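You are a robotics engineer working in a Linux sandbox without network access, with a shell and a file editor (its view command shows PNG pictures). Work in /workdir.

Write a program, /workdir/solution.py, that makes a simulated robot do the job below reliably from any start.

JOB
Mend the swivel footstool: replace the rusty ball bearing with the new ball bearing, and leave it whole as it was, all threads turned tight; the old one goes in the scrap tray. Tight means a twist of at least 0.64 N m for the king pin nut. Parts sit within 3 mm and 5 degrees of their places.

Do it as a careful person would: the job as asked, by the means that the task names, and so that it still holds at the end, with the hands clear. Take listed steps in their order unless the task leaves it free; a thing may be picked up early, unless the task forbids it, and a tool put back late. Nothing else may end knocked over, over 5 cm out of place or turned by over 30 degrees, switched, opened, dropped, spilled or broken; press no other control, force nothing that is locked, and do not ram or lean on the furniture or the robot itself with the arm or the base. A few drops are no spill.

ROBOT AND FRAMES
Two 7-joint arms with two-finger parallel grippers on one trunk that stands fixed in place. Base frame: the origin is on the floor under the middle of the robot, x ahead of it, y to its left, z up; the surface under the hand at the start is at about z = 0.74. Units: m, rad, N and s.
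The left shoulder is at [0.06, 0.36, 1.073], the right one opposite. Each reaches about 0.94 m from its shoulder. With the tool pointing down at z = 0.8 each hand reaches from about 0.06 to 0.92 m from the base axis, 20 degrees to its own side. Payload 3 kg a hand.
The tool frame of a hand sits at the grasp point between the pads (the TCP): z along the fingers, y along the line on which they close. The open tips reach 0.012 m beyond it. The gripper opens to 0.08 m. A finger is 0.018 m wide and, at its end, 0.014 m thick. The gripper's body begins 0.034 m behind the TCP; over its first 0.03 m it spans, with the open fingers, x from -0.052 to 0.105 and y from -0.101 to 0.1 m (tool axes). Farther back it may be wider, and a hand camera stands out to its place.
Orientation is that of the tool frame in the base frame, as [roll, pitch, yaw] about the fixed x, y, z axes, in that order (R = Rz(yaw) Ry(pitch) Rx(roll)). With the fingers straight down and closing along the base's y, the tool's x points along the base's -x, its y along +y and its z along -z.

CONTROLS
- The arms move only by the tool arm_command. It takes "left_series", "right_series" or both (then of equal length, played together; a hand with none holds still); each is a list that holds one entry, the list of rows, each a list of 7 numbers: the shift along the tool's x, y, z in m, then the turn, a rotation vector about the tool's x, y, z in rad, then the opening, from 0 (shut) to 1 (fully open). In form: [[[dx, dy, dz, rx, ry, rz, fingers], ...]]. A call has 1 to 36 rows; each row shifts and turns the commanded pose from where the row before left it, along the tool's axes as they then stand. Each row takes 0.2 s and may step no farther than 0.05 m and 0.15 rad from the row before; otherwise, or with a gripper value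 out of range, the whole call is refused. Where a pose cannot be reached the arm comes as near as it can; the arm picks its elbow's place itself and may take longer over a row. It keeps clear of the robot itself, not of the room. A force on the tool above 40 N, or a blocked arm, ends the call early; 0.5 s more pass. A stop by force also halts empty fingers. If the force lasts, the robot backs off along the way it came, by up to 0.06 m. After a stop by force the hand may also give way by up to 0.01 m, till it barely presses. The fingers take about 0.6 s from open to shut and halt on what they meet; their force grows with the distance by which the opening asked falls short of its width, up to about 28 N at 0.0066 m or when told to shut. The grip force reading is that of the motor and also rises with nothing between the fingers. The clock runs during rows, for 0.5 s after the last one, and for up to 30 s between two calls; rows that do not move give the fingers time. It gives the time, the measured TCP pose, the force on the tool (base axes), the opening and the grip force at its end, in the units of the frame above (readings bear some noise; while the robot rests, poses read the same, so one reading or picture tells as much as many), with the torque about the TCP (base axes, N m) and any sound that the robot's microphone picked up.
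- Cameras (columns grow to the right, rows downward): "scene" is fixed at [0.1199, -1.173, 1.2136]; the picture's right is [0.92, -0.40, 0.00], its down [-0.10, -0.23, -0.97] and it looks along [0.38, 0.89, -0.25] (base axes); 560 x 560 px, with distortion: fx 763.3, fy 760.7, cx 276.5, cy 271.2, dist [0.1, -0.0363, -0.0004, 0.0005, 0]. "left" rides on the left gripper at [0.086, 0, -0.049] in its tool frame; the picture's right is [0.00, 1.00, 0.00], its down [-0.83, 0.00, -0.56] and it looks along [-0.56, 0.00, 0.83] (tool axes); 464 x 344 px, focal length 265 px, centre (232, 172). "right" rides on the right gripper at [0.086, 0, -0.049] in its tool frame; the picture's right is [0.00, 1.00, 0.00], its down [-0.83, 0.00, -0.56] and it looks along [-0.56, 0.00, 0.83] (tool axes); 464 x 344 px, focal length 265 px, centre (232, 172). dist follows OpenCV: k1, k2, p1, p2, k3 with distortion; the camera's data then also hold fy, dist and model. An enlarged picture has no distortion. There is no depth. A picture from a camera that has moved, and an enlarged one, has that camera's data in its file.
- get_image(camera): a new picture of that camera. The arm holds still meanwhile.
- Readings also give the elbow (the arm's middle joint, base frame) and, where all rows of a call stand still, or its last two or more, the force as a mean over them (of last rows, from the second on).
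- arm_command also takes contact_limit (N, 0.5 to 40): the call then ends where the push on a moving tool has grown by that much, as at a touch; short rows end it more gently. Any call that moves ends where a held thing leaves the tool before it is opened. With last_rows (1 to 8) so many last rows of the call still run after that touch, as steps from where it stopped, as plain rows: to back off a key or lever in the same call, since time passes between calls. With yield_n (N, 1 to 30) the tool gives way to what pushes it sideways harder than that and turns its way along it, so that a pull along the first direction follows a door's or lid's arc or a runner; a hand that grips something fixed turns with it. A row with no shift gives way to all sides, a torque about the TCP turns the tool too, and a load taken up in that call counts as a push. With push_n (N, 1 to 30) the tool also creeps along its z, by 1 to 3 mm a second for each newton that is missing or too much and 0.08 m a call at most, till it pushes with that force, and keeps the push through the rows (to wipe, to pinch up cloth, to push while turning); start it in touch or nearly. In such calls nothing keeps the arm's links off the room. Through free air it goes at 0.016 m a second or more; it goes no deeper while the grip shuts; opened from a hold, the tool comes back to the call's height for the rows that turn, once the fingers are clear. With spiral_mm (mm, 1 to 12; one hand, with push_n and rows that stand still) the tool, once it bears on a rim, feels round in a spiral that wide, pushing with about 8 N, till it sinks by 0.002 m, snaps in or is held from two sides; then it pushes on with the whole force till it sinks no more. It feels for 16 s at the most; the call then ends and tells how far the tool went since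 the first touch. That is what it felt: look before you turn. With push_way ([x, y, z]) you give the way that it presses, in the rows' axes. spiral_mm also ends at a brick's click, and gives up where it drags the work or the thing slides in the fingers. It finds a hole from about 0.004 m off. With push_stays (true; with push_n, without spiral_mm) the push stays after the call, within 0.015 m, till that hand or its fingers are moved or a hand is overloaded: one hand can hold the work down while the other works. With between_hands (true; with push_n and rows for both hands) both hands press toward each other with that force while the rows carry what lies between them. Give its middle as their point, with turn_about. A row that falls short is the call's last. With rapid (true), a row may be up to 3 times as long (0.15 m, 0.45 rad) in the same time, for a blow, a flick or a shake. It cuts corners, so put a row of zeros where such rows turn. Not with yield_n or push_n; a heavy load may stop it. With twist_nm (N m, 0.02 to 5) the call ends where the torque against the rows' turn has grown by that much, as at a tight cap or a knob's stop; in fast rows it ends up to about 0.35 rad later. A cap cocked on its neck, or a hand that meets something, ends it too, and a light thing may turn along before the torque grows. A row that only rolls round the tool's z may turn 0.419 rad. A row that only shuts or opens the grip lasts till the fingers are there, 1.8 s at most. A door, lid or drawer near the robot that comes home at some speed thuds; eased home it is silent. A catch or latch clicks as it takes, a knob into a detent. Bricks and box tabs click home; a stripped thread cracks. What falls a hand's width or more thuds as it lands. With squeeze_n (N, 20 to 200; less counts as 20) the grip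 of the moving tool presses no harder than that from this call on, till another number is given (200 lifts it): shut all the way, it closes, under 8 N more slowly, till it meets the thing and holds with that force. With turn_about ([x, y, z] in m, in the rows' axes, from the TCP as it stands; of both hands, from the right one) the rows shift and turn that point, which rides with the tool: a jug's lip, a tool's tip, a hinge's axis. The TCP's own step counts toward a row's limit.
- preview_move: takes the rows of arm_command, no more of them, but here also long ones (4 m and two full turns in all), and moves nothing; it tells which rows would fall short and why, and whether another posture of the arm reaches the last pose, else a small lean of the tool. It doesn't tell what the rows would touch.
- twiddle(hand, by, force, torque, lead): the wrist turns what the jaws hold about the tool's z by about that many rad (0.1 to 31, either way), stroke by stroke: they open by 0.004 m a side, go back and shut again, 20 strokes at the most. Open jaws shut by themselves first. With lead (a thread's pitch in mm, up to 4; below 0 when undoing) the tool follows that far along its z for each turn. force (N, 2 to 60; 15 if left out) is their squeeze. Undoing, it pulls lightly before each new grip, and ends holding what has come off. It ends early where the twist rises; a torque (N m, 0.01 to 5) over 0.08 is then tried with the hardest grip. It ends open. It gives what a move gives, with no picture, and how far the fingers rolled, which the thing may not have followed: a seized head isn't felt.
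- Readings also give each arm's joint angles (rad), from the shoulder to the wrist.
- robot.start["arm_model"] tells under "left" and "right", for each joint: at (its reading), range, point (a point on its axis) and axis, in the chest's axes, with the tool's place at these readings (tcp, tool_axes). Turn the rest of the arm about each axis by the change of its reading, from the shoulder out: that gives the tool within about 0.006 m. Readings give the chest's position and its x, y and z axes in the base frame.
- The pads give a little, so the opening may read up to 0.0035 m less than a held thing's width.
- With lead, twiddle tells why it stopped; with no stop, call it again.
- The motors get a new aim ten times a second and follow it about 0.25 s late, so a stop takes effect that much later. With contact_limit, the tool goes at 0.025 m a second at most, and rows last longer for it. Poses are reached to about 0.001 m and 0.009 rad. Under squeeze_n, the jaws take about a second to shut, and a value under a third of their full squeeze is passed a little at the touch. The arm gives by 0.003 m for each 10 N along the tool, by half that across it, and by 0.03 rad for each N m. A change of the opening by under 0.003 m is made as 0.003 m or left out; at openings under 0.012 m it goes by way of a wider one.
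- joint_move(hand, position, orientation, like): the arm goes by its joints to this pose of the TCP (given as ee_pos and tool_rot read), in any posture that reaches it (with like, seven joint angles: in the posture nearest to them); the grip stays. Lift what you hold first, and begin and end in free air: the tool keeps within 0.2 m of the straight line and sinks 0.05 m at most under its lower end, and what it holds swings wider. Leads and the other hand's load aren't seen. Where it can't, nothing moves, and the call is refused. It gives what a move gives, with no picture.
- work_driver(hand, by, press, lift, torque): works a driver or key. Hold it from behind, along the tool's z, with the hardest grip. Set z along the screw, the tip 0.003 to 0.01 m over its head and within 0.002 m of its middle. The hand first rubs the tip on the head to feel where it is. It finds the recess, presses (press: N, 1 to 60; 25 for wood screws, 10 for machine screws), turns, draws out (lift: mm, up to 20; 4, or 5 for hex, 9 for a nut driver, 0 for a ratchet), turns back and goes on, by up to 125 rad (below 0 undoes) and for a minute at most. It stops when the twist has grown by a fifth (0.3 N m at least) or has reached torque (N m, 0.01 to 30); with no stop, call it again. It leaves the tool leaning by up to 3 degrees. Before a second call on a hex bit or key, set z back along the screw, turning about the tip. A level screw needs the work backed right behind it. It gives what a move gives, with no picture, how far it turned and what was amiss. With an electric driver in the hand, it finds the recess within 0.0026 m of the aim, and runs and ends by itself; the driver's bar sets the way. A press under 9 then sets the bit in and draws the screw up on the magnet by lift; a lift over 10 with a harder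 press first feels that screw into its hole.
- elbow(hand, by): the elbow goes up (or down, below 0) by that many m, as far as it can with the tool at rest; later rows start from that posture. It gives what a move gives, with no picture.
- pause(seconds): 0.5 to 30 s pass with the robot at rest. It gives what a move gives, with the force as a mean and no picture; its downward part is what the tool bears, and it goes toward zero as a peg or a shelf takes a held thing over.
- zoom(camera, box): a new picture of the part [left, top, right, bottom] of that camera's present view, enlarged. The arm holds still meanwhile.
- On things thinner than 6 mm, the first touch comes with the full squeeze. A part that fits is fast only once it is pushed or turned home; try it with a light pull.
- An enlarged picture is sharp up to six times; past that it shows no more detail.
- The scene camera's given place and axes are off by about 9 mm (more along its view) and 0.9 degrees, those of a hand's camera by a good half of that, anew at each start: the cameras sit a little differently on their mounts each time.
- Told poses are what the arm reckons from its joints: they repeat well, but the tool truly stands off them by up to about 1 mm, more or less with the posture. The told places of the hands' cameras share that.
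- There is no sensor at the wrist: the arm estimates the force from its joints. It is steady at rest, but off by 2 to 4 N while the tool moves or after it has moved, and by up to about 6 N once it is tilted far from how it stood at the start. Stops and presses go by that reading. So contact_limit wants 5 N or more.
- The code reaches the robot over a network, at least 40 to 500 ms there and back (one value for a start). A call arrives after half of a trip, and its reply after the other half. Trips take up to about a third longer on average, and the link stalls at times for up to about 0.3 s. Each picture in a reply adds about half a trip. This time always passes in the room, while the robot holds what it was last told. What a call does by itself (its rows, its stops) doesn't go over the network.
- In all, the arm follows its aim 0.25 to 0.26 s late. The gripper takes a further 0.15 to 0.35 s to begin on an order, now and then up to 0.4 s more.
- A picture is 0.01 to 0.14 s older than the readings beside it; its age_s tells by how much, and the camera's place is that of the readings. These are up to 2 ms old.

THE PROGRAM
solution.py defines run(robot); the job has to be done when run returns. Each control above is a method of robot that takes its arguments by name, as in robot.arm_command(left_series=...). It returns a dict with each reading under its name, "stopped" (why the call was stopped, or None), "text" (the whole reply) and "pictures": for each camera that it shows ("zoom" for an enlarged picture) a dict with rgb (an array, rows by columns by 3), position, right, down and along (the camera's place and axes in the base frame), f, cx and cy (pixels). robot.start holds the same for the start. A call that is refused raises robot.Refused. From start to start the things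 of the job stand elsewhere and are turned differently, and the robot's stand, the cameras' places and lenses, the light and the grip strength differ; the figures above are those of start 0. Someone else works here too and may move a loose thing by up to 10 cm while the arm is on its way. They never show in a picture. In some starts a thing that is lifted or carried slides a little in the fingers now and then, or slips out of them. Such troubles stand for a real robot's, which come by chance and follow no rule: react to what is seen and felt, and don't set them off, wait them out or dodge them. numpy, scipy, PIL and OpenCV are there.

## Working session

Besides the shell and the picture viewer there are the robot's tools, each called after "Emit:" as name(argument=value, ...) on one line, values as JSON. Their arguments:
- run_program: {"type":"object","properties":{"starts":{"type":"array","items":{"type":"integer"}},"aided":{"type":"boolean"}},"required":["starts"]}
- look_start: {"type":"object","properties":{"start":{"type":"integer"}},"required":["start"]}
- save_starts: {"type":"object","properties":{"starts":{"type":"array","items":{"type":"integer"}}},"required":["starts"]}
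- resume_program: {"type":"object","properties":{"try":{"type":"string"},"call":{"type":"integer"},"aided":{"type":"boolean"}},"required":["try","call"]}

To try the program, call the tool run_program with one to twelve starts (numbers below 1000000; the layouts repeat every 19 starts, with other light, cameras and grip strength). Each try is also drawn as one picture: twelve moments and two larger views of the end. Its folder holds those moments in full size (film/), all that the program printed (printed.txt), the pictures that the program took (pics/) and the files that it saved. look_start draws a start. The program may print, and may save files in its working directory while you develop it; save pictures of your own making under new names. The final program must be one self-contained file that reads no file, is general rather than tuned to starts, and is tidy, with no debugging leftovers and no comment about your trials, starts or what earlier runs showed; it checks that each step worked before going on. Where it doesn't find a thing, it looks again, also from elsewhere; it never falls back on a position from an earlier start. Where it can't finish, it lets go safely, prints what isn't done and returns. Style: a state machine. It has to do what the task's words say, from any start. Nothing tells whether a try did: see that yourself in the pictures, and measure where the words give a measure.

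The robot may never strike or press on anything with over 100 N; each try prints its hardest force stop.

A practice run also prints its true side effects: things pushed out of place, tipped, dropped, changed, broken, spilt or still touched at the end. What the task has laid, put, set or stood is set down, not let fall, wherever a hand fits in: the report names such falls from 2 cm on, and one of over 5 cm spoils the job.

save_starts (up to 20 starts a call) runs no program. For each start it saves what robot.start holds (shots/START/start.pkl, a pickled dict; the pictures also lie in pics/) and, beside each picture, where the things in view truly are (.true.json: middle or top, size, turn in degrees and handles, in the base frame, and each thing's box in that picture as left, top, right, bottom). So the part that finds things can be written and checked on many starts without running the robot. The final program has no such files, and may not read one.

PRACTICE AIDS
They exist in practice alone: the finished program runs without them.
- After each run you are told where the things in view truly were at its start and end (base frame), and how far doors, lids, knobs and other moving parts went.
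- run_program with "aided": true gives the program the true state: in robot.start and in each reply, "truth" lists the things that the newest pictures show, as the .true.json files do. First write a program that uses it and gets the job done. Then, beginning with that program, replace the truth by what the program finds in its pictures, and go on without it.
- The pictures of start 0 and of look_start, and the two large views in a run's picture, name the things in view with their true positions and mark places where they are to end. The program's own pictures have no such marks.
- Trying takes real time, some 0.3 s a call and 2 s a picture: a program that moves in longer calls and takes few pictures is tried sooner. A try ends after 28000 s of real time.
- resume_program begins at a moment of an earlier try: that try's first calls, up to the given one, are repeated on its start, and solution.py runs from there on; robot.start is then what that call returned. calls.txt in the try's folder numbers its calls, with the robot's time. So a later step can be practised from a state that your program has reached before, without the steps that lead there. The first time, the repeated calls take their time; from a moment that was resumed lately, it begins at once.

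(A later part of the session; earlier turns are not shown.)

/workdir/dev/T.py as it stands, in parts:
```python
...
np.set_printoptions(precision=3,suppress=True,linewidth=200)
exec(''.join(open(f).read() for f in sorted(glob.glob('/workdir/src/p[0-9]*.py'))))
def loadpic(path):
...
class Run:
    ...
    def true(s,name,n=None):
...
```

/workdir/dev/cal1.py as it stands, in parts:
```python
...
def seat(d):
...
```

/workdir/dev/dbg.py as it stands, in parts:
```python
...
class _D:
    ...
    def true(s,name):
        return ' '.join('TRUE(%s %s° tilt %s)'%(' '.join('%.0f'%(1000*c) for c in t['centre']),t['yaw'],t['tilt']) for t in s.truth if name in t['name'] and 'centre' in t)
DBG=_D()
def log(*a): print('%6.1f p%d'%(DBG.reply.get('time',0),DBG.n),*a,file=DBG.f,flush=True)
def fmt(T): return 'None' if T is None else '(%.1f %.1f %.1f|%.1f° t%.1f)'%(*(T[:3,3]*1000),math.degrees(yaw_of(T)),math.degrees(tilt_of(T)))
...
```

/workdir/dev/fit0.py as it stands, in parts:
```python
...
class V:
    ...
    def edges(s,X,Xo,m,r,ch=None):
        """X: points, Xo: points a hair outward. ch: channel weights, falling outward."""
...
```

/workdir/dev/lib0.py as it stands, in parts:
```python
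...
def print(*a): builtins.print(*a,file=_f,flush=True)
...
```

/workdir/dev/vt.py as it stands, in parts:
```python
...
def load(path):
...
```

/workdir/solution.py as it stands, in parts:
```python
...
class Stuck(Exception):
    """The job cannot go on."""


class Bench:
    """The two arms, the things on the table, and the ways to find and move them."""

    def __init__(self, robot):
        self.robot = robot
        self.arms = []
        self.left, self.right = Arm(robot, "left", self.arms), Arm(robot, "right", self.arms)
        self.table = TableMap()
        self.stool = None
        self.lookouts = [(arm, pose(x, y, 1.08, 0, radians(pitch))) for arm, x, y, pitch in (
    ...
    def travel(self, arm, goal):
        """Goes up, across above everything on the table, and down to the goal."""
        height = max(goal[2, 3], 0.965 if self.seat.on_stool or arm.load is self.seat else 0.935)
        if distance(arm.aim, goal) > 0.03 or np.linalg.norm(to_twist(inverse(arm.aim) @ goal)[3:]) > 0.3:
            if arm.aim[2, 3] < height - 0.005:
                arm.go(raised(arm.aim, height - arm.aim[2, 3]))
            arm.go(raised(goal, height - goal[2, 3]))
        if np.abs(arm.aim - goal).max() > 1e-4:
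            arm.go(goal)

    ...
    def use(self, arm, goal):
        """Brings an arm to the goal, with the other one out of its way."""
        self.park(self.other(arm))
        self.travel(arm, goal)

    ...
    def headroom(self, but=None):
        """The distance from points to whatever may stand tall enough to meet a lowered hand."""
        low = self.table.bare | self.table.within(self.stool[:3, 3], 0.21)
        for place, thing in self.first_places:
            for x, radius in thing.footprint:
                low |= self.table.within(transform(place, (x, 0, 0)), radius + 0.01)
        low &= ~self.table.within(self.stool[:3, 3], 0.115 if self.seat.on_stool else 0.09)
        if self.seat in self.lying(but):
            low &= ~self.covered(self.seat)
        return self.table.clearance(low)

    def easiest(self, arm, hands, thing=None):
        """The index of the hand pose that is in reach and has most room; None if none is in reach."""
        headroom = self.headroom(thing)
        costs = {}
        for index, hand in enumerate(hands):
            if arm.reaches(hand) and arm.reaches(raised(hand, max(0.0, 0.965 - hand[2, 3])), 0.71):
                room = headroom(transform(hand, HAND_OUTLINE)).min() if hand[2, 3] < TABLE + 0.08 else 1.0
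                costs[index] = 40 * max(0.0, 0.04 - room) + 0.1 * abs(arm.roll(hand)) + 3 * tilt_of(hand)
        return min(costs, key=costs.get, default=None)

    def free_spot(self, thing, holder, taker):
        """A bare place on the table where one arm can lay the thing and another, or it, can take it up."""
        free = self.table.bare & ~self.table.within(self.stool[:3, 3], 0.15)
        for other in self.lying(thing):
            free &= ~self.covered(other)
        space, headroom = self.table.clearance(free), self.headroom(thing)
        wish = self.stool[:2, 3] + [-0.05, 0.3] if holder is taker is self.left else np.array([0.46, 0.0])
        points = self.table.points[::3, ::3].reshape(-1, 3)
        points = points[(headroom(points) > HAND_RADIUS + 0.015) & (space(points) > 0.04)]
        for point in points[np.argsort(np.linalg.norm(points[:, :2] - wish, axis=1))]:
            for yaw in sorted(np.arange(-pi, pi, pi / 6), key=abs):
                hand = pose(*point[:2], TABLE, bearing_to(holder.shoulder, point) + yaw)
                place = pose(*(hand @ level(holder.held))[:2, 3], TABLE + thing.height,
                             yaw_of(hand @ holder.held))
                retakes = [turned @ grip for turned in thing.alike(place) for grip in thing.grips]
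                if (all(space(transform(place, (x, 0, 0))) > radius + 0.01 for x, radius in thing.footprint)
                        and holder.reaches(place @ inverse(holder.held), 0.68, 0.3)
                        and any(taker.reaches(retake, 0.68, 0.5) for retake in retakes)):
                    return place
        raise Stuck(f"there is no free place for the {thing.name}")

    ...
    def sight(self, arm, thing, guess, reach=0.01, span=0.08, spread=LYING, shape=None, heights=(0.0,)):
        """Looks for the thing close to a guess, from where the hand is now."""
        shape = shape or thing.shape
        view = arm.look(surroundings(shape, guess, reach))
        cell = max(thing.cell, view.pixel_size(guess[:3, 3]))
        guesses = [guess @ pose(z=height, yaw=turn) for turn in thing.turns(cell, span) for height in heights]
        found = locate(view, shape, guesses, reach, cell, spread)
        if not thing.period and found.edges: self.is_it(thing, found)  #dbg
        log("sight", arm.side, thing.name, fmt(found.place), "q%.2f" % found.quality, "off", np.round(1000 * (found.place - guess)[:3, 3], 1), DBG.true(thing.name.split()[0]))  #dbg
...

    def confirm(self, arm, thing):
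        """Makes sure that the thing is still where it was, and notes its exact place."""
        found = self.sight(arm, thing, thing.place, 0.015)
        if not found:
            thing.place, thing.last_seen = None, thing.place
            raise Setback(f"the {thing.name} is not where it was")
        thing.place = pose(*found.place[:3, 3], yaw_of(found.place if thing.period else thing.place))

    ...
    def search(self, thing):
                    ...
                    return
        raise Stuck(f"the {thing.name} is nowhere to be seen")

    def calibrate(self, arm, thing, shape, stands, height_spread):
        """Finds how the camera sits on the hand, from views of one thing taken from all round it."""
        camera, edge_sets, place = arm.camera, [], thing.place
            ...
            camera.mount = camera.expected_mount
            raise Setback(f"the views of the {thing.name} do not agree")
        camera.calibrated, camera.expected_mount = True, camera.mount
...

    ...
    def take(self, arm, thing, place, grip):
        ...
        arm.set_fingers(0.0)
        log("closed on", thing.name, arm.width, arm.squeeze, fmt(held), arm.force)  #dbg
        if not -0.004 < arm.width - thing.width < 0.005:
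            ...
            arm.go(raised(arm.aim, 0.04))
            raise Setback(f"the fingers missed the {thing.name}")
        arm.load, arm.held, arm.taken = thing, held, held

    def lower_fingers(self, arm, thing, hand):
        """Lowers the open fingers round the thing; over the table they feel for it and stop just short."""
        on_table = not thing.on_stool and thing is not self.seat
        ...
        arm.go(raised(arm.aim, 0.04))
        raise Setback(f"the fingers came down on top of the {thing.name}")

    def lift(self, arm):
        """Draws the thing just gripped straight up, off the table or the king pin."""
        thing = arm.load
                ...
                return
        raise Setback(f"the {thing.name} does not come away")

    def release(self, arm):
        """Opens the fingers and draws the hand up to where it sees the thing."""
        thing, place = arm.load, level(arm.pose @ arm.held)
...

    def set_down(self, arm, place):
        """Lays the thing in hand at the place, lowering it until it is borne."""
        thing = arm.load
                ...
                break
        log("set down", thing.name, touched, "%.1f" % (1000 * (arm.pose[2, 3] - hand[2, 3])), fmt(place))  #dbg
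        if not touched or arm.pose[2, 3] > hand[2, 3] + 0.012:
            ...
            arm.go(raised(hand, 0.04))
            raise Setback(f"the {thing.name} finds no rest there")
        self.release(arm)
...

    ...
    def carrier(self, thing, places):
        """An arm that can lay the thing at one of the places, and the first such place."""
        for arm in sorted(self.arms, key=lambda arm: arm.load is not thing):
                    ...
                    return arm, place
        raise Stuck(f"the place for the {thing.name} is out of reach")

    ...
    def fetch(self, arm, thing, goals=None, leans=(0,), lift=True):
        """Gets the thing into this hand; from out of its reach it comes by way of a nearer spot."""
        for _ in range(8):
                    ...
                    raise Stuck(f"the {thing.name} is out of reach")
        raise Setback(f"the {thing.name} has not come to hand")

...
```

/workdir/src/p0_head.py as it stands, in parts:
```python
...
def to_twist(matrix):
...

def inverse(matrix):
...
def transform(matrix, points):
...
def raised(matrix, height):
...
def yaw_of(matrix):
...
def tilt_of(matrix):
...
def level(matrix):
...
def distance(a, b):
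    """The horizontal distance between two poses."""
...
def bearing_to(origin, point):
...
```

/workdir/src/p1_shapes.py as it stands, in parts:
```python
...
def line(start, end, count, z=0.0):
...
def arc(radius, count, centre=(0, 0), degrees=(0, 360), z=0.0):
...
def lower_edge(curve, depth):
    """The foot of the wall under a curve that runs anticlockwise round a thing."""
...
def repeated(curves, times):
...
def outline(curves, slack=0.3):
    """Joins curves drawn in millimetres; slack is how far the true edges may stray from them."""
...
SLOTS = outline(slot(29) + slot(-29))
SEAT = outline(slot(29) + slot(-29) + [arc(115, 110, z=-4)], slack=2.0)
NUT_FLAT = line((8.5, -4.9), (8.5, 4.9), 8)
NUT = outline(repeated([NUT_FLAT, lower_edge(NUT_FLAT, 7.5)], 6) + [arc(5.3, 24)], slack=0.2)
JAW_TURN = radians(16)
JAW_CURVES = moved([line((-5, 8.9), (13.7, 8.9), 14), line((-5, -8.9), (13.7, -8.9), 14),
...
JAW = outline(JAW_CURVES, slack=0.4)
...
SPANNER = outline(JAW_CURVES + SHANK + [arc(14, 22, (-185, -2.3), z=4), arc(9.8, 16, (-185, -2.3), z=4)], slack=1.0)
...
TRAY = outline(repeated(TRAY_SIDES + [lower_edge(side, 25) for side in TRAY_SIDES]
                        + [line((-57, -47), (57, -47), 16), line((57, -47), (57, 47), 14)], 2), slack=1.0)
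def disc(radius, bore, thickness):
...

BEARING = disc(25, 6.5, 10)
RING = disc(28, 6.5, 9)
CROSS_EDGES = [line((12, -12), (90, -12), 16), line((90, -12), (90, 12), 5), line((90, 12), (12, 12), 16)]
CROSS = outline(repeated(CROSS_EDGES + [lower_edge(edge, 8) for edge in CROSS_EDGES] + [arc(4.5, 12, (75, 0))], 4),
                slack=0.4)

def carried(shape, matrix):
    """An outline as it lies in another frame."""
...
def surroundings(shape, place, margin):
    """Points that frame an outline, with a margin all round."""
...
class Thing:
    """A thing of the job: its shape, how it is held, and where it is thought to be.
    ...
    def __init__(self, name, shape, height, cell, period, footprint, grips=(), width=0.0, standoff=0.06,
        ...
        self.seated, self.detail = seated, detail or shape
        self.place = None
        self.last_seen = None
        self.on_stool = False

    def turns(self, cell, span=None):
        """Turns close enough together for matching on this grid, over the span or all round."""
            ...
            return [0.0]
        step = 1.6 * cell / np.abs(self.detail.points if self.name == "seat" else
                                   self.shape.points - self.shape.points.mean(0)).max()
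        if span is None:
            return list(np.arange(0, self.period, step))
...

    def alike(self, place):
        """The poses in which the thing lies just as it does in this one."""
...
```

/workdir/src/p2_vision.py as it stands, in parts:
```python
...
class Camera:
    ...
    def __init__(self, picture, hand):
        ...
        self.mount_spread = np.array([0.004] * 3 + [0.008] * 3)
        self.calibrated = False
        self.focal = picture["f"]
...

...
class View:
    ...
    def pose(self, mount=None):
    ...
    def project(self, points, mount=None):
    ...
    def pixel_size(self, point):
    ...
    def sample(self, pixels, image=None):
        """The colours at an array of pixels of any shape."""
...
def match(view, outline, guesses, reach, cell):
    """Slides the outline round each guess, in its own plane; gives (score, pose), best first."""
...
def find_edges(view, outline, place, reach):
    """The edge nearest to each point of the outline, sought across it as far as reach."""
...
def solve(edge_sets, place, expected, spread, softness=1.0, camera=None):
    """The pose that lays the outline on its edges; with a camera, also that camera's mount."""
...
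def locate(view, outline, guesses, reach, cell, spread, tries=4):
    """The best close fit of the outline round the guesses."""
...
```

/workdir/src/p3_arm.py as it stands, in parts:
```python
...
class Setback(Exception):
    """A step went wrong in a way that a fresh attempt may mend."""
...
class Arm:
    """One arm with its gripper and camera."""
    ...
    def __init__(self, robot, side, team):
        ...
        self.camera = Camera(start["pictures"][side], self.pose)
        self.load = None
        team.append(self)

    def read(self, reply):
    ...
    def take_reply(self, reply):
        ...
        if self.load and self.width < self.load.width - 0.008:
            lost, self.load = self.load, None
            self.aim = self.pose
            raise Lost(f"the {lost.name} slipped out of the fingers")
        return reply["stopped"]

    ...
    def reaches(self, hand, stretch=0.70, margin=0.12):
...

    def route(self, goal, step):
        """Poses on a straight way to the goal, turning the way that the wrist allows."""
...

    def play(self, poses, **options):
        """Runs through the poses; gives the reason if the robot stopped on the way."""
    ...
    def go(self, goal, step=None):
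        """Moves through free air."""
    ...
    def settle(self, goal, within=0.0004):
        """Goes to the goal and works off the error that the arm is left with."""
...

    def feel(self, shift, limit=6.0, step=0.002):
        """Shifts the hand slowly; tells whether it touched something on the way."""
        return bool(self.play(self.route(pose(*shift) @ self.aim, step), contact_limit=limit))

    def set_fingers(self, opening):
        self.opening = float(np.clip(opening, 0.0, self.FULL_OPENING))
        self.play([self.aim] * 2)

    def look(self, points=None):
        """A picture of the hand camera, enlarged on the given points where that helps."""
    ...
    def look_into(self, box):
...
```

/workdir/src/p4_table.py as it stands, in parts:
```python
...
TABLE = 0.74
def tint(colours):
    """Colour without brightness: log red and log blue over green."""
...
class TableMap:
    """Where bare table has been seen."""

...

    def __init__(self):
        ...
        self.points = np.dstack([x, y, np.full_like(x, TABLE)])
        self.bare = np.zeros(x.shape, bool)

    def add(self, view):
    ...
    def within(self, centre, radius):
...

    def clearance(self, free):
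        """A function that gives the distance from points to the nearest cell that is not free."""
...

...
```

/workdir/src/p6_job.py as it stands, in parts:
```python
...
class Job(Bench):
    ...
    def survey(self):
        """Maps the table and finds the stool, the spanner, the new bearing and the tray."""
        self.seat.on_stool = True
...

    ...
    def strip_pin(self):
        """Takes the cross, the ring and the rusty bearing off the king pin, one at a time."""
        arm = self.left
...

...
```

View /tmp/a.png

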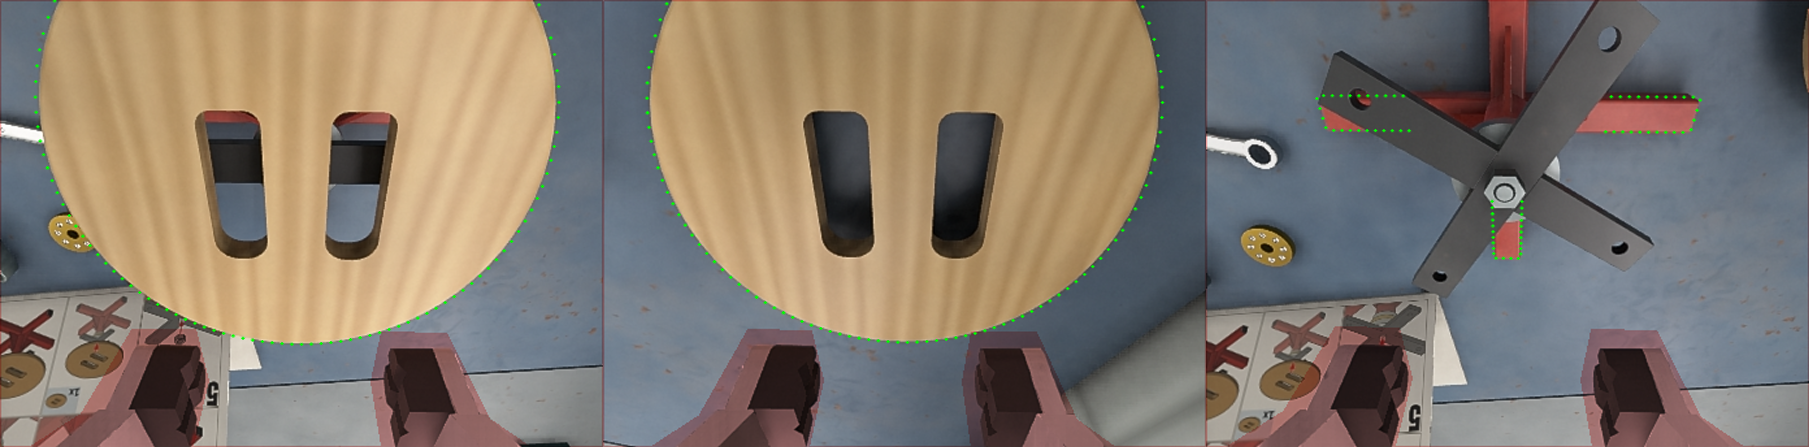

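```bash
cd /workdir; cat > /tmp/ed.py <<'E'
def sub(f,a,b):
    f='/workdir/src/'+{'0':'p0_head.py','1':'p1_shapes.py','2':'p2_vision.py','3':'p3_arm.py','4':'p4_table.py','5':'p5_bench.py','6':'p6_job.py'}[str(f)]
    s=open(f).read(); assert s.count(a)==1,(f,s.count(a),a); open(f,'w').write(s.replace(a,b))
E
cp /tmp/ed.py dev/ed.py
python3 - <<'E'
exec(open('/workdir/dev/ed.py').read())
sub(1,'[arc(115, 110, z=-4)]','[arc(115, 110, z=-2)]')
sub(1,'''NUT_FLAT = line((8.5, -4.9), (8.5, 4.9), 8)
NUT = outline(repeated([NUT_FLAT, lower_edge(NUT_FLAT, 7.5)], 6) + [arc(5.3, 24)], slack=0.2)
''','''NUT_FLAT = line((8.63, -5), (8.63, 5), 8)
NUT = outline(repeated([NUT_FLAT, lower_edge(NUT_FLAT, 8.15)], 6) + [arc(5.33, 24)], slack=0.2)
PIN = outline([arc(4, 28), lower_edge(arc(5, 28), 2.2), lower_edge(arc(5, 28), 8)], slack=0.2)
FEET = outline(repeated([line((70, -13), (140, -13), 10), line((140, -13), (140, 13), 4),
                         line((140, 13), (70, 13), 10)], 4), slack=1.5)
''')
sub(1,'disc(25, 6.5, 10)','disc(25, 6.5, 7.5)')
sub(1,'''CROSS = outline(repeated(CROSS_EDGES + [lower_edge(edge, 8) for edge in CROSS_EDGES] + [arc(4.5, 12, (75, 0))], 4),
                slack=0.4)''','''CROSS = outline(repeated(CROSS_EDGES + [lower_edge(edge, 8) for edge in CROSS_EDGES] + [arc(4.5, 12, (75, 0))], 4)
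                + [arc(6.6, 16)], slack=0.4)''')
sub(1,'''        self.place = None
        self.last_seen = None
''','''        self.place = self.last_seen = self.home = None
''')
sub(1,'''        step = 1.6 * cell / np.abs(self.detail.points if self.name == "seat" else
                                   self.shape.points - self.shape.points.mean(0)).max()
''','''        points, tangents = self.shape.points - self.shape.points.mean(0), self.shape.tangents
        step = 1.6 * cell / np.abs((points * tangents).sum(1)).max()
''')
sub(3,'''    def feel(self, shift, limit=6.0, step=0.002):
        """Shifts the hand slowly; tells whether it touched something on the way."""
        return bool(self.play(self.route(pose(*shift) @ self.aim, step), contact_limit=limit))
''','''    def feel(self, shift, limit=6.0, step=0.002):
        """Shifts the hand slowly; tells whether it touched something on the way."""
        return bool(self.play(self.route(pose(*shift) @ self.aim, step), contact_limit=limit))

    def feel_to(self, height, limit=6.0, step=0.002):
        return self.feel((0, 0, height - self.pose[2, 3]), limit, step)
''')
sub(3,'''        self.load = None
        team.append''','''        self.load = self.held = self.taken = None
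        self.midline = 0.0
        team.append''')
sub(3,'''            lost, self.load = self.load, None
''','''            lost, self.load = self.load, None
            lost.place, lost.last_seen, lost.on_stool = None, self.pose, False
''')
sub(3,'''    def route(self, goal, step):''','''    def gripping(self, place, grip):
        """The pose at which the fingers, whose middle lies a little off the TCP, close evenly."""
        return place @ grip @ pose(y=-self.midline)

    def route(self, goal, step):''')
E
python3 - <<'E'
exec(open('/workdir/dev/T.py').read())
for nm,o in (('seat',SEAT),('spanner',SPANNER),('nut',NUT),('cross',CROSS),('tray',TRAY),('feet',FEET)):
    p=o.points-o.points.mean(0); print(nm,np.abs((p*o.tangents).sum(1)).max(),np.abs(p).max())
import glob,json
for k in range(19):
    t=json.load(open(glob.glob(f'/workdir/shots/{k}/pics/000_scene.true.json')[0]))
    t=t['things'] if isinstance(t,dict) else t
    print(k,[(x['name'].split()[-1][:5],[round(c*1000) for c in x['centre'][:2]],int(x['yaw'])) for x in t if 'centre' in x and x['name'].split()[-1] in('base','seat','leaflet','spanner','tray','bearing') and 'rusty' not in x['name']])
E
```

```text
seat 0.03986735172466503 0.11633405168016145
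spanner 0.10637448235770357 0.12023198254403662
nut 0.004200000000000002 0.009573799234659707
cross 0.08376000000000006 0.09000000000000005
tray 0.050400000000000014 0.060000000000000005
feet 0.13440000000000002 0.14
0 [('base', [582, 161], -78), ('beari', [629, -108], -116), ('seat', [582, 161], -78), ('spann', [495, -210], -111), ('tray', [640, -254], -83), ('leafl', [823, -259], -89)]
1 [('base', [572, 247], 5), ('beari', [743, 10], -92), ('seat', [572, 247], 5), ('spann', [587, -32], -85), ('tray', [715, -127], -86)]
2 [('base', [785, 167], -19), ('beari', [701, -126], -69), ('seat', [785, 167], -19), ('tray', [677, -242], -90), ('spann', [556, -200], -75), ('leafl', [897, -273], -91)]
3 [('base', [606, 281], -8), ('beari', [717, 13], -103), ('seat', [606, 281], -8), ('spann', [587, -25], -109), ('tray', [711, -140], -92)]
4 [('base', [677, 190], -85), ('beari', [762, -62], -79), ('seat', [677, 190], -85), ('spann', [609, -216], -56), ('tray', [794, -293], -103)]
5 [('base', [770, 299], -82), ('beari', [767, -19], -123), ('seat', [770, 299], -82), ('spann', [618, -84], -79)]
6 [('base', [579, 332], -44), ('beari', [632, 56], -81), ('seat', [579, 332], -44), ('spann', [510, -7], -79), ('leafl', [837, -138], -95), ('tray', [640, -137], -97)]
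7 [('base', [585, 172], -20), ('beari', [690, -76], -119), ('seat', [585, 172], -20), ('spann', [578, -211], -86), ('tray', [692, -275], -99)]
8 [('base', [589, 230], -43), ('beari', [599, -97], -106), ('seat', [589, 230], -43), ('spann', [507, -103], -81)]
9 [('base', [682, 331], -91), ('beari', [793, 135], -85), ('seat', [682, 331], -91), ('spann', [613, -30], -82), ('tray', [737, -62], -93)]
10 [('base', [641, 352], -121), ('beari', [699, 80], -105), ('seat', [641, 352], -121), ('spann', [579, 14], -117), ('tray', [755, -107], -104)]
11 [('base', [684, 239], -82), ('beari', [624, -63], -105), ('seat', [684, 239], -82), ('spann', [497, -76], -66), ('tray', [708, -272], -91)]
12 [('base', [683, 345], -93), ('beari', [755, 24], -76), ('seat', [683, 345], -93), ('spann', [590, 31], -106), ('tray', [737, -114], -110)]
13 [('base', [584, 256], -39), ('beari', [701, -5], -67), ('seat', [584, 256], -39), ('leafl', [874, -224], -92), ('tray', [661, -246], -98)]
14 [('base', [684, 153], -62), ('beari', [613, -140], -52), ('seat', [684, 153], -62), ('tray', [692, -266], -106), ('spann', [528, -183], -88), ('leafl', [896, -272], -82)]
15 [('base', [797, 282], 12), ('beari', [764, 39], -112), ('seat', [797, 282], 12), ('spann', [626, -50], -94)]
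16 [('base', [634, 318], -50), ('beari', [700, 45], -82), ('seat', [634, 318], -50), ('spann', [551, -16], -60), ('tray', [707, -99], -91)]
17 [('base', [719, 366], -68), ('beari', [792, 119], -115), ('seat', [719, 366], -68), ('spann', [602, 21], -102)]
18 [('base', [799, 236], -6), ('beari', [750, -55], -107), ('seat', [799, 236], -6), ('spann', [618, -192], -83)]
```

```bash
cd /workdir; cat > src/p5_bench.py <<'E'
# ---------------------------------------------------------------- finding and handling

PIN_TOP = 0.884
TIPS = 0.012
HAND_RADIUS = 0.115
HAND_OUTLINE = [(x, side * y, 0) for side in (-1, 1)
                for x, y in ((0.052, 0.03), (0.032, 0.1), (-0.032, 0.1), (-0.105, 0.03))]
SURE = 0.55

# How far a pose may stray from the expected one: along x, y, z, and about them.
UPRIGHT = [0.01, 0.01, 0.0001, 0.001, 0.001, 0.1]
LYING = [0.01, 0.01, 0.0015, 0.01, 0.01, 0.1]
ROUGHLY = [0.01, 0.01, 0.008, 0.02, 0.02, 0.1]
IN_HAND = [0.005, 0.001, 0.003, 0.01, 0.1, 0.03]


class Stuck(Exception):
    """The job cannot go on."""


class Bench:
    """The two arms, the things on the table, and the ways to find and move them."""

    def __init__(self, robot):
        self.robot = robot
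        self.arms = []
        self.left, self.right = Arm(robot, "left", self.arms), Arm(robot, "right", self.arms)
        self.table = TableMap()
        self.stool = None
        self.lookouts = [(arm, pose(x, y, 1.08, 0, radians(pitch))) for arm, x, y, pitch in (
            (self.right, 0.48, -0.16, 34), (self.right, 0.68, -0.14, 26),
            (self.left, 0.48, 0.36, 34), (self.left, 0.68, 0.28, 26))]

        self.seat = Thing("seat", SEAT, 0.046, 0.002, 2 * pi, [(0, 0.12)], seated=0.025, detail=SLOTS,
                          grips=[pose(z=-0.008, yaw=yaw) for yaw in (0, pi)], width=0.030, standoff=0.11)
        self.nut = Thing("nut", NUT, 0.0082, 0.0004, pi / 3, [(0, 0.04)], seated=0.0,
                         grips=[pose(z=0.005, yaw=pi / 6)], width=0.017, standoff=0.045)
        self.cross = Thing("cross", CROSS, 0.008, 0.0012, pi / 2, [(0, 0.095)], seated=-0.009, standoff=0.1,
                           grips=[pose(z=0.005, yaw=(k + 0.5) * pi / 2) for k in range(4)], width=0.052)
        self.ring = Thing("ring", RING, 0.009, 0.0007, 0, [(0, 0.057)], seated=-0.017,
                          grips=[pose(z=0.0042)], width=0.056)
        self.rusty, self.new = (Thing(name, BEARING, 0.009, 0.0007, 0, [(0, 0.054)], seated=-0.027,
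                                      grips=[pose(z=0.0042)], width=0.050)
                                for name in ("rusty bearing", "new bearing"))
        self.spanner = Thing("spanner", SPANNER, 0.0064, 0.0015, 2 * pi,
                             [(0, 0.035), (-0.066, 0.045), (-0.13, 0.035), (-0.18, 0.03)], detail=JAW,
                             grips=[pose(-0.066, -0.0023, 0.007, pi)], width=0.018, standoff=0.1)
        self.tray = Thing("tray", TRAY, 0.025, 0.0015, pi, [(0, 0.085)])
        self.things = [self.seat, self.nut, self.cross, self.ring, self.rusty, self.new, self.spanner, self.tray]

    # ---- getting about

    def other(self, arm):
        return self.right if arm is self.left else self.left

    def travel(self, arm, goal):
        """Goes up, across above everything on the table, and down to the goal."""
        height = max(goal[2, 3], 0.965 if self.seat.on_stool or arm.load is self.seat else 0.935)
        if distance(arm.aim, goal) > 0.03 or np.linalg.norm(to_twist(inverse(arm.aim) @ goal)[3:]) > 0.3:
            if arm.aim[2, 3] < height - 0.005:
                arm.go(raised(arm.aim, height - arm.aim[2, 3]))
            arm.go(raised(goal, height - goal[2, 3]))
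            arm.aim = arm.pose
        if np.linalg.norm(to_twist(inverse(arm.aim) @ goal)) > 0.005 or (not arm.load and
                                                                         abs(arm.width - arm.opening) > 0.004):
            arm.go(goal)
            arm.aim = arm.pose

    def park(self, arm):
        rest = pose(0.36, math.copysign(0.45, arm.shoulder[1]), 1.06)
        if distance(arm.aim, rest) > 0.02:
            self.travel(arm, rest)

    def use(self, arm, goal):
        """Brings an arm to the goal, with the other one out of its way."""
        self.park(self.other(arm))
        self.travel(arm, goal)

    def over(self, arm, point, height, roll=0.0):
        """The hand's pose straight over a point, with its wrist rolled this far from the middle."""
        return pose(*point[:2], point[2] + height, bearing_to(arm.shoulder, point) + roll)

    # ---- room on the table

    def lying(self, but=None):
        return [thing for thing in self.things if thing.place is not None and not thing.on_stool and thing is not but]

    def headroom(self, but=None):
        """The distance from points to whatever may stand tall enough to meet a lowered hand."""
        low = self.table.bare | self.table.low | self.table.within(self.stool[:3, 3], 0.21)
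        low &= ~self.table.within(self.stool[:3, 3], 0.115 if self.seat.on_stool else 0.09)
        if self.seat in self.lying(but):
            low &= ~self.table.under(self.seat)
        return self.table.clearance(low)

    def easiest(self, arm, hands, thing=None):
        """The index of the hand pose that is in reach and has most room; None if none is in reach."""
        headroom = self.headroom(thing)
        costs = {}
        for index, hand in enumerate(hands):
            if arm.reaches(hand) and arm.reaches(raised(hand, max(0.0, 0.965 - hand[2, 3])), 0.71):
                room = headroom(transform(hand, HAND_OUTLINE)).min() if hand[2, 3] < TABLE + 0.08 else 1.0
                costs[index] = 40 * max(0.0, 0.04 - room) + 0.1 * abs(arm.roll(hand)) + 3 * tilt_of(hand)
        return min(costs, key=costs.get, default=None)

    def free_spot(self, thing, holder, taker):
        """A bare place on the table where one arm can lay the thing and another, or it, can take it up."""
        free = self.table.bare & ~self.table.within(self.stool[:3, 3], 0.15)
        for other in self.lying(thing):
            free &= ~self.table.under(other)
        space, headroom = self.table.clearance(free), self.headroom(thing)
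        wish = self.stool[:2, 3] + [-0.05, 0.3] if holder is taker is self.left else np.array([0.46, 0.0])
        points = self.table.points[::3, ::3].reshape(-1, 3)
        points = points[(headroom(points) > HAND_RADIUS + 0.015) & (space(points) > 0.04)]
        for point in points[np.argsort(np.linalg.norm(points[:, :2] - wish, axis=1))]:
            for roll in sorted(np.arange(-pi, pi, pi / 6), key=abs):
                laid = self.over(holder, point, 0.0, roll) @ holder.held
                place = pose(*laid[:2, 3], TABLE + thing.height, yaw_of(laid))
                if (all(space(transform(place, (x, 0, 0))) > radius + 0.01 for x, radius in thing.footprint)
                        and holder.reaches(place @ inverse(holder.held), 0.68, 0.3)
                        and any(taker.reaches(turned @ grip, 0.68, 0.5)
                                for turned in thing.alike(place) for grip in thing.grips)):
                    return place
        raise Stuck(f"there is no free place for the {thing.name}")

    # ---- looking

    def sight(self, arm, thing, guess, reach=0.01, span=0.08, spread=LYING, shape=None, heights=(0.0,), least=SURE):
        """Looks for the thing close to a guess, from where the hand is now."""
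        shape = shape or thing.shape
        view = arm.look(surroundings(shape, guess, reach))
        cell = max(thing.cell, view.pixel_size(guess[:3, 3]))
        guesses = [guess @ pose(z=height, yaw=turn) for turn in thing.turns(cell, span) for height in heights]
        found = locate(view, shape, guesses, reach, cell, spread)
        log("sight", arm.side, thing.name, fmt(found.place), "q%.2f" % found.quality, "off", np.round(1000 * (found.place - guess)[:3, 3], 1), DBG.true(thing.name))  #dbg
        return found if found.quality >= least and self.has_its_colour(thing, found) else None

    def has_its_colour(self, thing, found):
        """Tells the round parts apart: the old bearing is brown, the new one golden, the ring grey."""
        if thing not in (self.ring, self.rusty, self.new):
            return True
        view = found.edges.view
        face, around = (tint(view.sample(view.project(transform(found.place, arc(radius, 24)[0]))))
                        for radius in (22.5e-3, 0.045))
        red, blue = np.median(face, axis=0) - np.median(around, axis=0)
        brown = red > max(0.25, -0.8 * blue)
        log("tint", thing.name, "%.2f %.2f" % (red, blue))  #dbg
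        return brown if thing is self.rusty else not brown and (blue < -0.12 if thing is self.new else blue > -0.4)

    def confirm(self, arm, thing):
        """Makes sure that the thing is still where it was, and notes its exact place."""
        found = self.sight(arm, thing, thing.place, 0.015)
        if not found:
            thing.place, thing.last_seen = None, thing.place
            raise Setback(f"the {thing.name} is not where it was")
        thing.place = pose(*found.place[:3, 3], yaw_of(found.place if thing.period else thing.place))

    def scan(self, arm, thing, top, tiles=1):
        """Searches the camera's view, whole or in enlarged tiles, for the thing with its top at this height."""
        width, height = arm.camera.size
        boxes = [None] if tiles == 1 else [
            [int(value / (tiles + 1)) for value in (i * width, j * height, (i + 2) * width, (j + 2) * height)]
            for i in range(tiles) for j in range(tiles)]
        candidates = []
        for box in boxes:
            view = arm.look_into(box)
            eye = view.pose()
            ray = eye[:3, :3] @ [*((arm.camera.size / 2 - view.centre) / view.focal), 1]
            middle = eye[:3, 3] + ray * (top - eye[2, 3]) / ray[2]
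            cell = 2.5 * thing.cell
            reach = 0.55 * width * view.pixel_size(middle)
            candidates += match(view, thing.shape, [pose(*middle, turn) for turn in thing.turns(cell)], reach, cell)
        tried = []
        for score, guess in sorted(candidates, key=lambda candidate: -candidate[0]):
            if score < 0.3 or len(tried) == 4:
                break
            if not any(distance(guess, earlier) < 0.012 for earlier in tried):
                tried.append(guess)
                found = self.sight(arm, thing, guess, 0.012, 0.1, ROUGHLY)
                if found:
                    return pose(*found.place[:2, 3], top, yaw_of(found.place))
        return None

    def search_stands(self, thing):
        """Places to search from: first round where the thing was last seen, then all over the table."""
        if thing.last_seen is not None:
            height = 0.2 if thing is self.nut else 0.26
            for shift in ((0, 0), (-0.14, 0), (0, 0.2), (0, -0.2), (0.14, 0)):
                point = np.r_[thing.last_seen[:2, 3] + shift, TABLE]
                arm = min(self.arms, key=lambda arm: np.linalg.norm(point - arm.shoulder) + 0.2 * bool(arm.load))
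                stands = [self.over(arm, point, height) @ pose(-back, pitch=radians(20)) for back in (0.02, 0.08, 0.14)]
                yield from [(arm, stand) for stand in stands if arm.reaches(stand)][:1]
        for shift in ((0, 0), (-0.03, 0.1), (-0.03, -0.1)):
            yield from ((arm, pose(*shift) @ lookout) for arm, lookout in self.lookouts)

    def search(self, thing):
        """Searches for a thing whose place is not known."""
        top = PIN_TOP + thing.seated if thing.on_stool else TABLE + thing.height
        for arm, stand in self.search_stands(thing):
            if not arm.load:
                arm.opening = arm.FULL_OPENING
            self.use(arm, stand)
            thing.place = self.scan(arm, thing, top, 3 if thing is self.nut else 1)
            if thing.place is not None:
                self.table.low |= self.table.under(thing, 0.01) & (thing is not self.seat)
                return
        raise Stuck(f"the {thing.name} is nowhere to be seen")

    def calibrate(self, arm, thing, shape, stands, height_spread):
        """Finds how the camera sits on the hand, from views of one thing taken from all round it."""
        camera, edge_sets, place = arm.camera, [], thing.place
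        spread = [0.05, 0.05, height_spread, 0.003, 0.003, 0.2]
        reach, heights = (0.004, (0.0,)) if camera.calibrated else (0.02, (-0.007, 0.0, 0.007))
        for roll, back, height in stands:
            middle = transform(place, shape.points.mean(0) * [1, 1, 0])
            hand = self.over(arm, middle, height, radians(roll)) @ pose(back)
            if arm.reaches(hand):
                arm.go(hand) if edge_sets else self.use(arm, hand)
                found = self.sight(arm, thing, place, reach, 0.04, ROUGHLY, shape, heights)
                if found:
                    edge_sets.append(found.edges)
                    for softness in (30, 8, 2):
                        place = solve(edge_sets, place, thing.place, spread, softness, camera)
        if len(edge_sets) >= 4:
            edge_sets = [find_edges(edges.view, shape, place, thing.cell) for edges in edge_sets]
            place = solve(edge_sets, place, thing.place, spread, 1.0, camera)
        log("calibrated", arm.side, camera.mount * 1000, fmt(place), [round(float(e.quality), 2) for e in edge_sets])  #dbg
        if len(edge_sets) < 4 or np.median([edges.quality for edges in edge_sets]) < 0.35:
            camera.mount = camera.expected_mount
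            thing.place, thing.last_seen = None, thing.place
            raise Setback(f"the views of the {thing.name} do not agree")
        camera.calibrated, camera.expected_mount = True, camera.mount
        camera.mount_spread = np.array([0.001] * 3 + [0.004] * 3)
        thing.place = level(place)

    def check_grip(self, arm):
        """Measures how the thing sits in the fingers, since it may have slid; tells whether it was seen."""
        thing = arm.load
        shape = carried(thing.detail, arm.held)
        view = arm.look(surroundings(shape, arm.pose, 0.006))
        cell = min(thing.cell, 0.0007)
        for drops, pitches in (((0.0,), (0,)), ((0.002, 0.0, -0.002, -0.004, -0.006), range(-24, 25, 4))):
            guesses = [view.hand @ pose(z=drop, pitch=radians(pitch)) for drop in drops for pitch in pitches]
            found = locate(view, shape, guesses, 0.007, cell, IN_HAND, 1 if len(guesses) == 1 else 8)
            if found.quality > 0.8:
                break
        slide = inverse(view.hand) @ found.place
        log("grip", thing.name, fmt(slide @ arm.held), "q%.2f" % found.quality, "slide", np.round(1000 * slide[:3, 3], 1), "%.1f°" % math.degrees(to_twist(slide)[4]), "w", arm.width, DBG.true(thing.name))  #dbg
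        if found.quality < 0.4:
            return False
        arm.held = slide @ arm.held
        if thing is not self.spanner:
            arm.midline = float(np.clip(arm.held[1, 3], -0.003, 0.003))
        return True

    # ---- taking and laying down

    def plan_grip(self, arm, thing, goals=None, leans=(0,)):
        """The thing's pose and the grip on it with which the arm takes it best, and reaches the goals."""
        options = []
        for lean in leans:
            for grip in thing.grips:
                grip = grip @ pose(pitch=-radians(lean))
                if all(arm.reaches(goal @ grip) for goal in goals or ()):
                    options += [(place, grip) for place in thing.alike(thing.place)]
        best = self.easiest(arm, [place @ grip for place, grip in options], thing)
        return None if best is None else options[best]

    def take(self, arm, thing, place, grip):
        """Looks at the thing once more from right above, and grips it."""
        arm.opening = min(thing.width + 0.018, arm.FULL_OPENING)
        self.use(arm, raised(place @ grip, thing.standoff))
        thing.place = place
        self.confirm(arm, thing)
        hand = arm.gripping(thing.place, grip)
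        arm.settle(raised(hand, 0.025 if thing is self.seat else thing.height + 0.005), 0.0007)
        self.lower_fingers(arm, thing, hand)
        held = pose(y=arm.midline - (inverse(arm.pose) @ thing.place @ grip)[1, 3]) @ inverse(arm.pose) @ thing.place
        arm.set_fingers(0.0)
        log("closed on", thing.name, arm.width, arm.squeeze, fmt(held), arm.force)  #dbg
        if not -0.004 < arm.width - thing.width < 0.005:
            arm.set_fingers(thing.width + 0.018)
            arm.go(raised(arm.aim, 0.04))
            raise Setback(f"the fingers missed the {thing.name}")
        arm.load, arm.held, arm.taken = thing, held, held
        if thing.home is None:
            thing.home = thing.place

    def lower_fingers(self, arm, thing, hand):
        """Lowers the open fingers round the thing; over the table they feel for it and stop just short."""
        bottom = hand[2, 3] - (0.0 if thing.on_stool or thing is self.seat else 0.006)
        for _ in range(2):
            touched = arm.feel_to(bottom)
            if not touched or arm.pose[2, 3] < hand[2, 3] + 0.002:
                log("lowered", touched, "%.1f" % (1000 * (arm.pose[2, 3] - hand[2, 3])))  #dbg
                if touched:
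                    arm.go(raised(arm.pose, 0.0012))
                return
        arm.go(raised(arm.aim, 0.04))
        raise Setback(f"the fingers came down on top of the {thing.name}")

    def lift(self, arm):
        """Draws the thing just gripped straight up, off the table or the king pin."""
        thing = arm.load
        top = arm.pose[2, 3] + 0.025 + (max(0.0, thing.height - thing.seated) if thing.on_stool else 0.0)
        for _ in range(4):
            if not arm.feel_to(top, 15.0, 0.004):
                thing.place, thing.on_stool = None, False
                return
        arm.go(raised(thing.place @ inverse(arm.held), 0.001), 0.002)
        self.release(arm)
        raise Setback(f"the {thing.name} does not come away")

    def release(self, arm):
        """Opens the fingers and draws the hand up to where it sees the thing."""
        thing, arm.load = arm.load, None
        thing.place = level(arm.pose @ arm.held)
        arm.set_fingers(thing.width + 0.012)
        arm.go(raised(arm.aim, 0.02), 0.007)
        arm.go(raised(arm.aim, thing.standoff - 0.02))

    def set_down(self, arm, place):
        """Lays the thing in hand at the place, lowering it until it is borne."""
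        thing = arm.load
        self.use(arm, raised(place @ inverse(arm.held), 0.04))
        self.check_grip(arm)
        hand = place @ inverse(arm.held)
        arm.go(raised(hand, 0.012))
        for _ in range(3):
            touched = arm.feel_to(hand[2, 3] - 0.012)
            if not touched or arm.pose[2, 3] < hand[2, 3] + 0.004:
                break
        log("set down", thing.name, touched, "%.1f" % (1000 * (arm.pose[2, 3] - hand[2, 3])), fmt(place))  #dbg
        if not touched or arm.pose[2, 3] > hand[2, 3] + 0.005:
            self.table.bare &= ~self.table.within(place[:3, 3], 0.06)
            arm.go(raised(hand, 0.04))
            raise Setback(f"the {thing.name} finds no rest there")
        self.release(arm)
        thing.place[2, 3] = place[2, 3]
        self.confirm(arm, thing)

    def put_aside(self, arm, taker=None):
        self.set_down(arm, self.free_spot(arm.load, arm, taker or arm))

    def carrier(self, thing, places):
        """An arm that can lay the thing at one of the places, and the first such place."""
        for arm in sorted(self.arms, key=lambda arm: arm.load is not thing):
            grips = [inverse(arm.held)] if arm.load is thing else thing.grips
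            for place in places:
                if any(arm.reaches(place @ grip) and arm.reaches(raised(place @ grip, 0.2)) for grip in grips):
                    return arm, place
        raise Stuck(f"the place for the {thing.name} is out of reach")

    def fetch(self, arm, thing, goals=None, lift=True):
        """Gets the thing into this hand; from out of its reach it comes by way of a nearer spot."""
        for _ in range(10):
            holder = next((holder for holder in self.arms if holder.load is thing), None)
            if holder is arm and tilt_of(arm.taken) < radians(3) and all(
                    arm.reaches(goal @ inverse(arm.held), 0.71, 0.05) for goal in goals or ()):
                return
            if holder:
                self.put_aside(holder, arm)
            elif arm.load:
                self.put_aside(arm)
            elif thing.place is None:
                self.search(thing)
            else:
                taker, place, grip = self.plan_taking(arm, thing, goals)
                if not taker.camera.calibrated:
                    self.calibrate(taker, thing, thing.shape, [(0, -0.02, 0.26), (-50, 0.0, 0.2), (30, 0.0, 0.2),
                                   (90, 0.02, 0.2), (150, 0.04, 0.2), (60, 0.0, 0.27)], 0.0005)
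                    continue
                self.take(taker, thing, place, grip)
                if lift:
                    self.lift(taker)
        raise Setback(f"the {thing.name} has not come to hand")

    def plan_taking(self, arm, thing, goals):
        """Which hand takes the thing up and how: this one if it can, upright rather than leaning."""
        for taker, its_goals, leans in ((arm, goals, (0,)), (self.other(arm), None, (0,)),
                                        (arm, None, (0, 10, 18)), (self.other(arm), None, (10, 18))):
            plan = self.plan_grip(taker, thing, its_goals, leans)
            if plan:
                return taker, *plan
        raise Stuck(f"the {thing.name} is out of reach")


E
python3 - <<'E'
exec(open('/workdir/dev/ed.py').read())
sub(4,'''    """Where bare table has been seen."""''','''    """Where the table has been seen to be bare, and where only low things lie on it."""''')
sub(4,'''        self.bare = np.zeros(x.shape, bool)
''','''        self.bare, self.low = np.zeros((2, *x.shape), bool)
''')
sub(4,'''    def clearance(self, free):''','''    def under(self, thing, margin=0.0):
        return np.any([self.within(transform(thing.place, (x, 0, 0)), radius + margin)
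                       for x, radius in thing.footprint], axis=0)

    def clearance(self, free):''')
s=open('/workdir/dev/dbg.py').read()
s=s.replace("if name in t['name'] and 'centre' in t)","if t['name']==_NAMES.get(name) and 'centre' in t)").replace("DBG=_D()","_NAMES={'seat':'round wooden seat','nut':'king pin nut','cross':'seat cross','ring':'bearing ring','rusty bearing':'rusty ball bearing','new bearing':'new ball bearing','spanner':'spanner','tray':'scrap tray','base':'footstool base','king pin':'footstool base'}\nDBG=_D()")
open('/workdir/dev/dbg.py','w').write(s)
E
grep -n "def arc" -A5 src/p1_shapes.py
```

```text
14:def arc(radius, count, centre=(0, 0), degrees=(0, 360), z=0.0):
15-    angles = np.radians(np.interp(np.arange(count) + 0.5, [0, count], degrees))
16-    cos, sin, zero = np.cos(angles), np.sin(angles), np.zeros(count)
17-    points = np.stack([centre[0] + radius * cos, centre[1] + radius * sin, zero + z], 1)
18-    return points, np.stack([-sin, cos, zero], 1), np.zeros((count, 3))
19-
```

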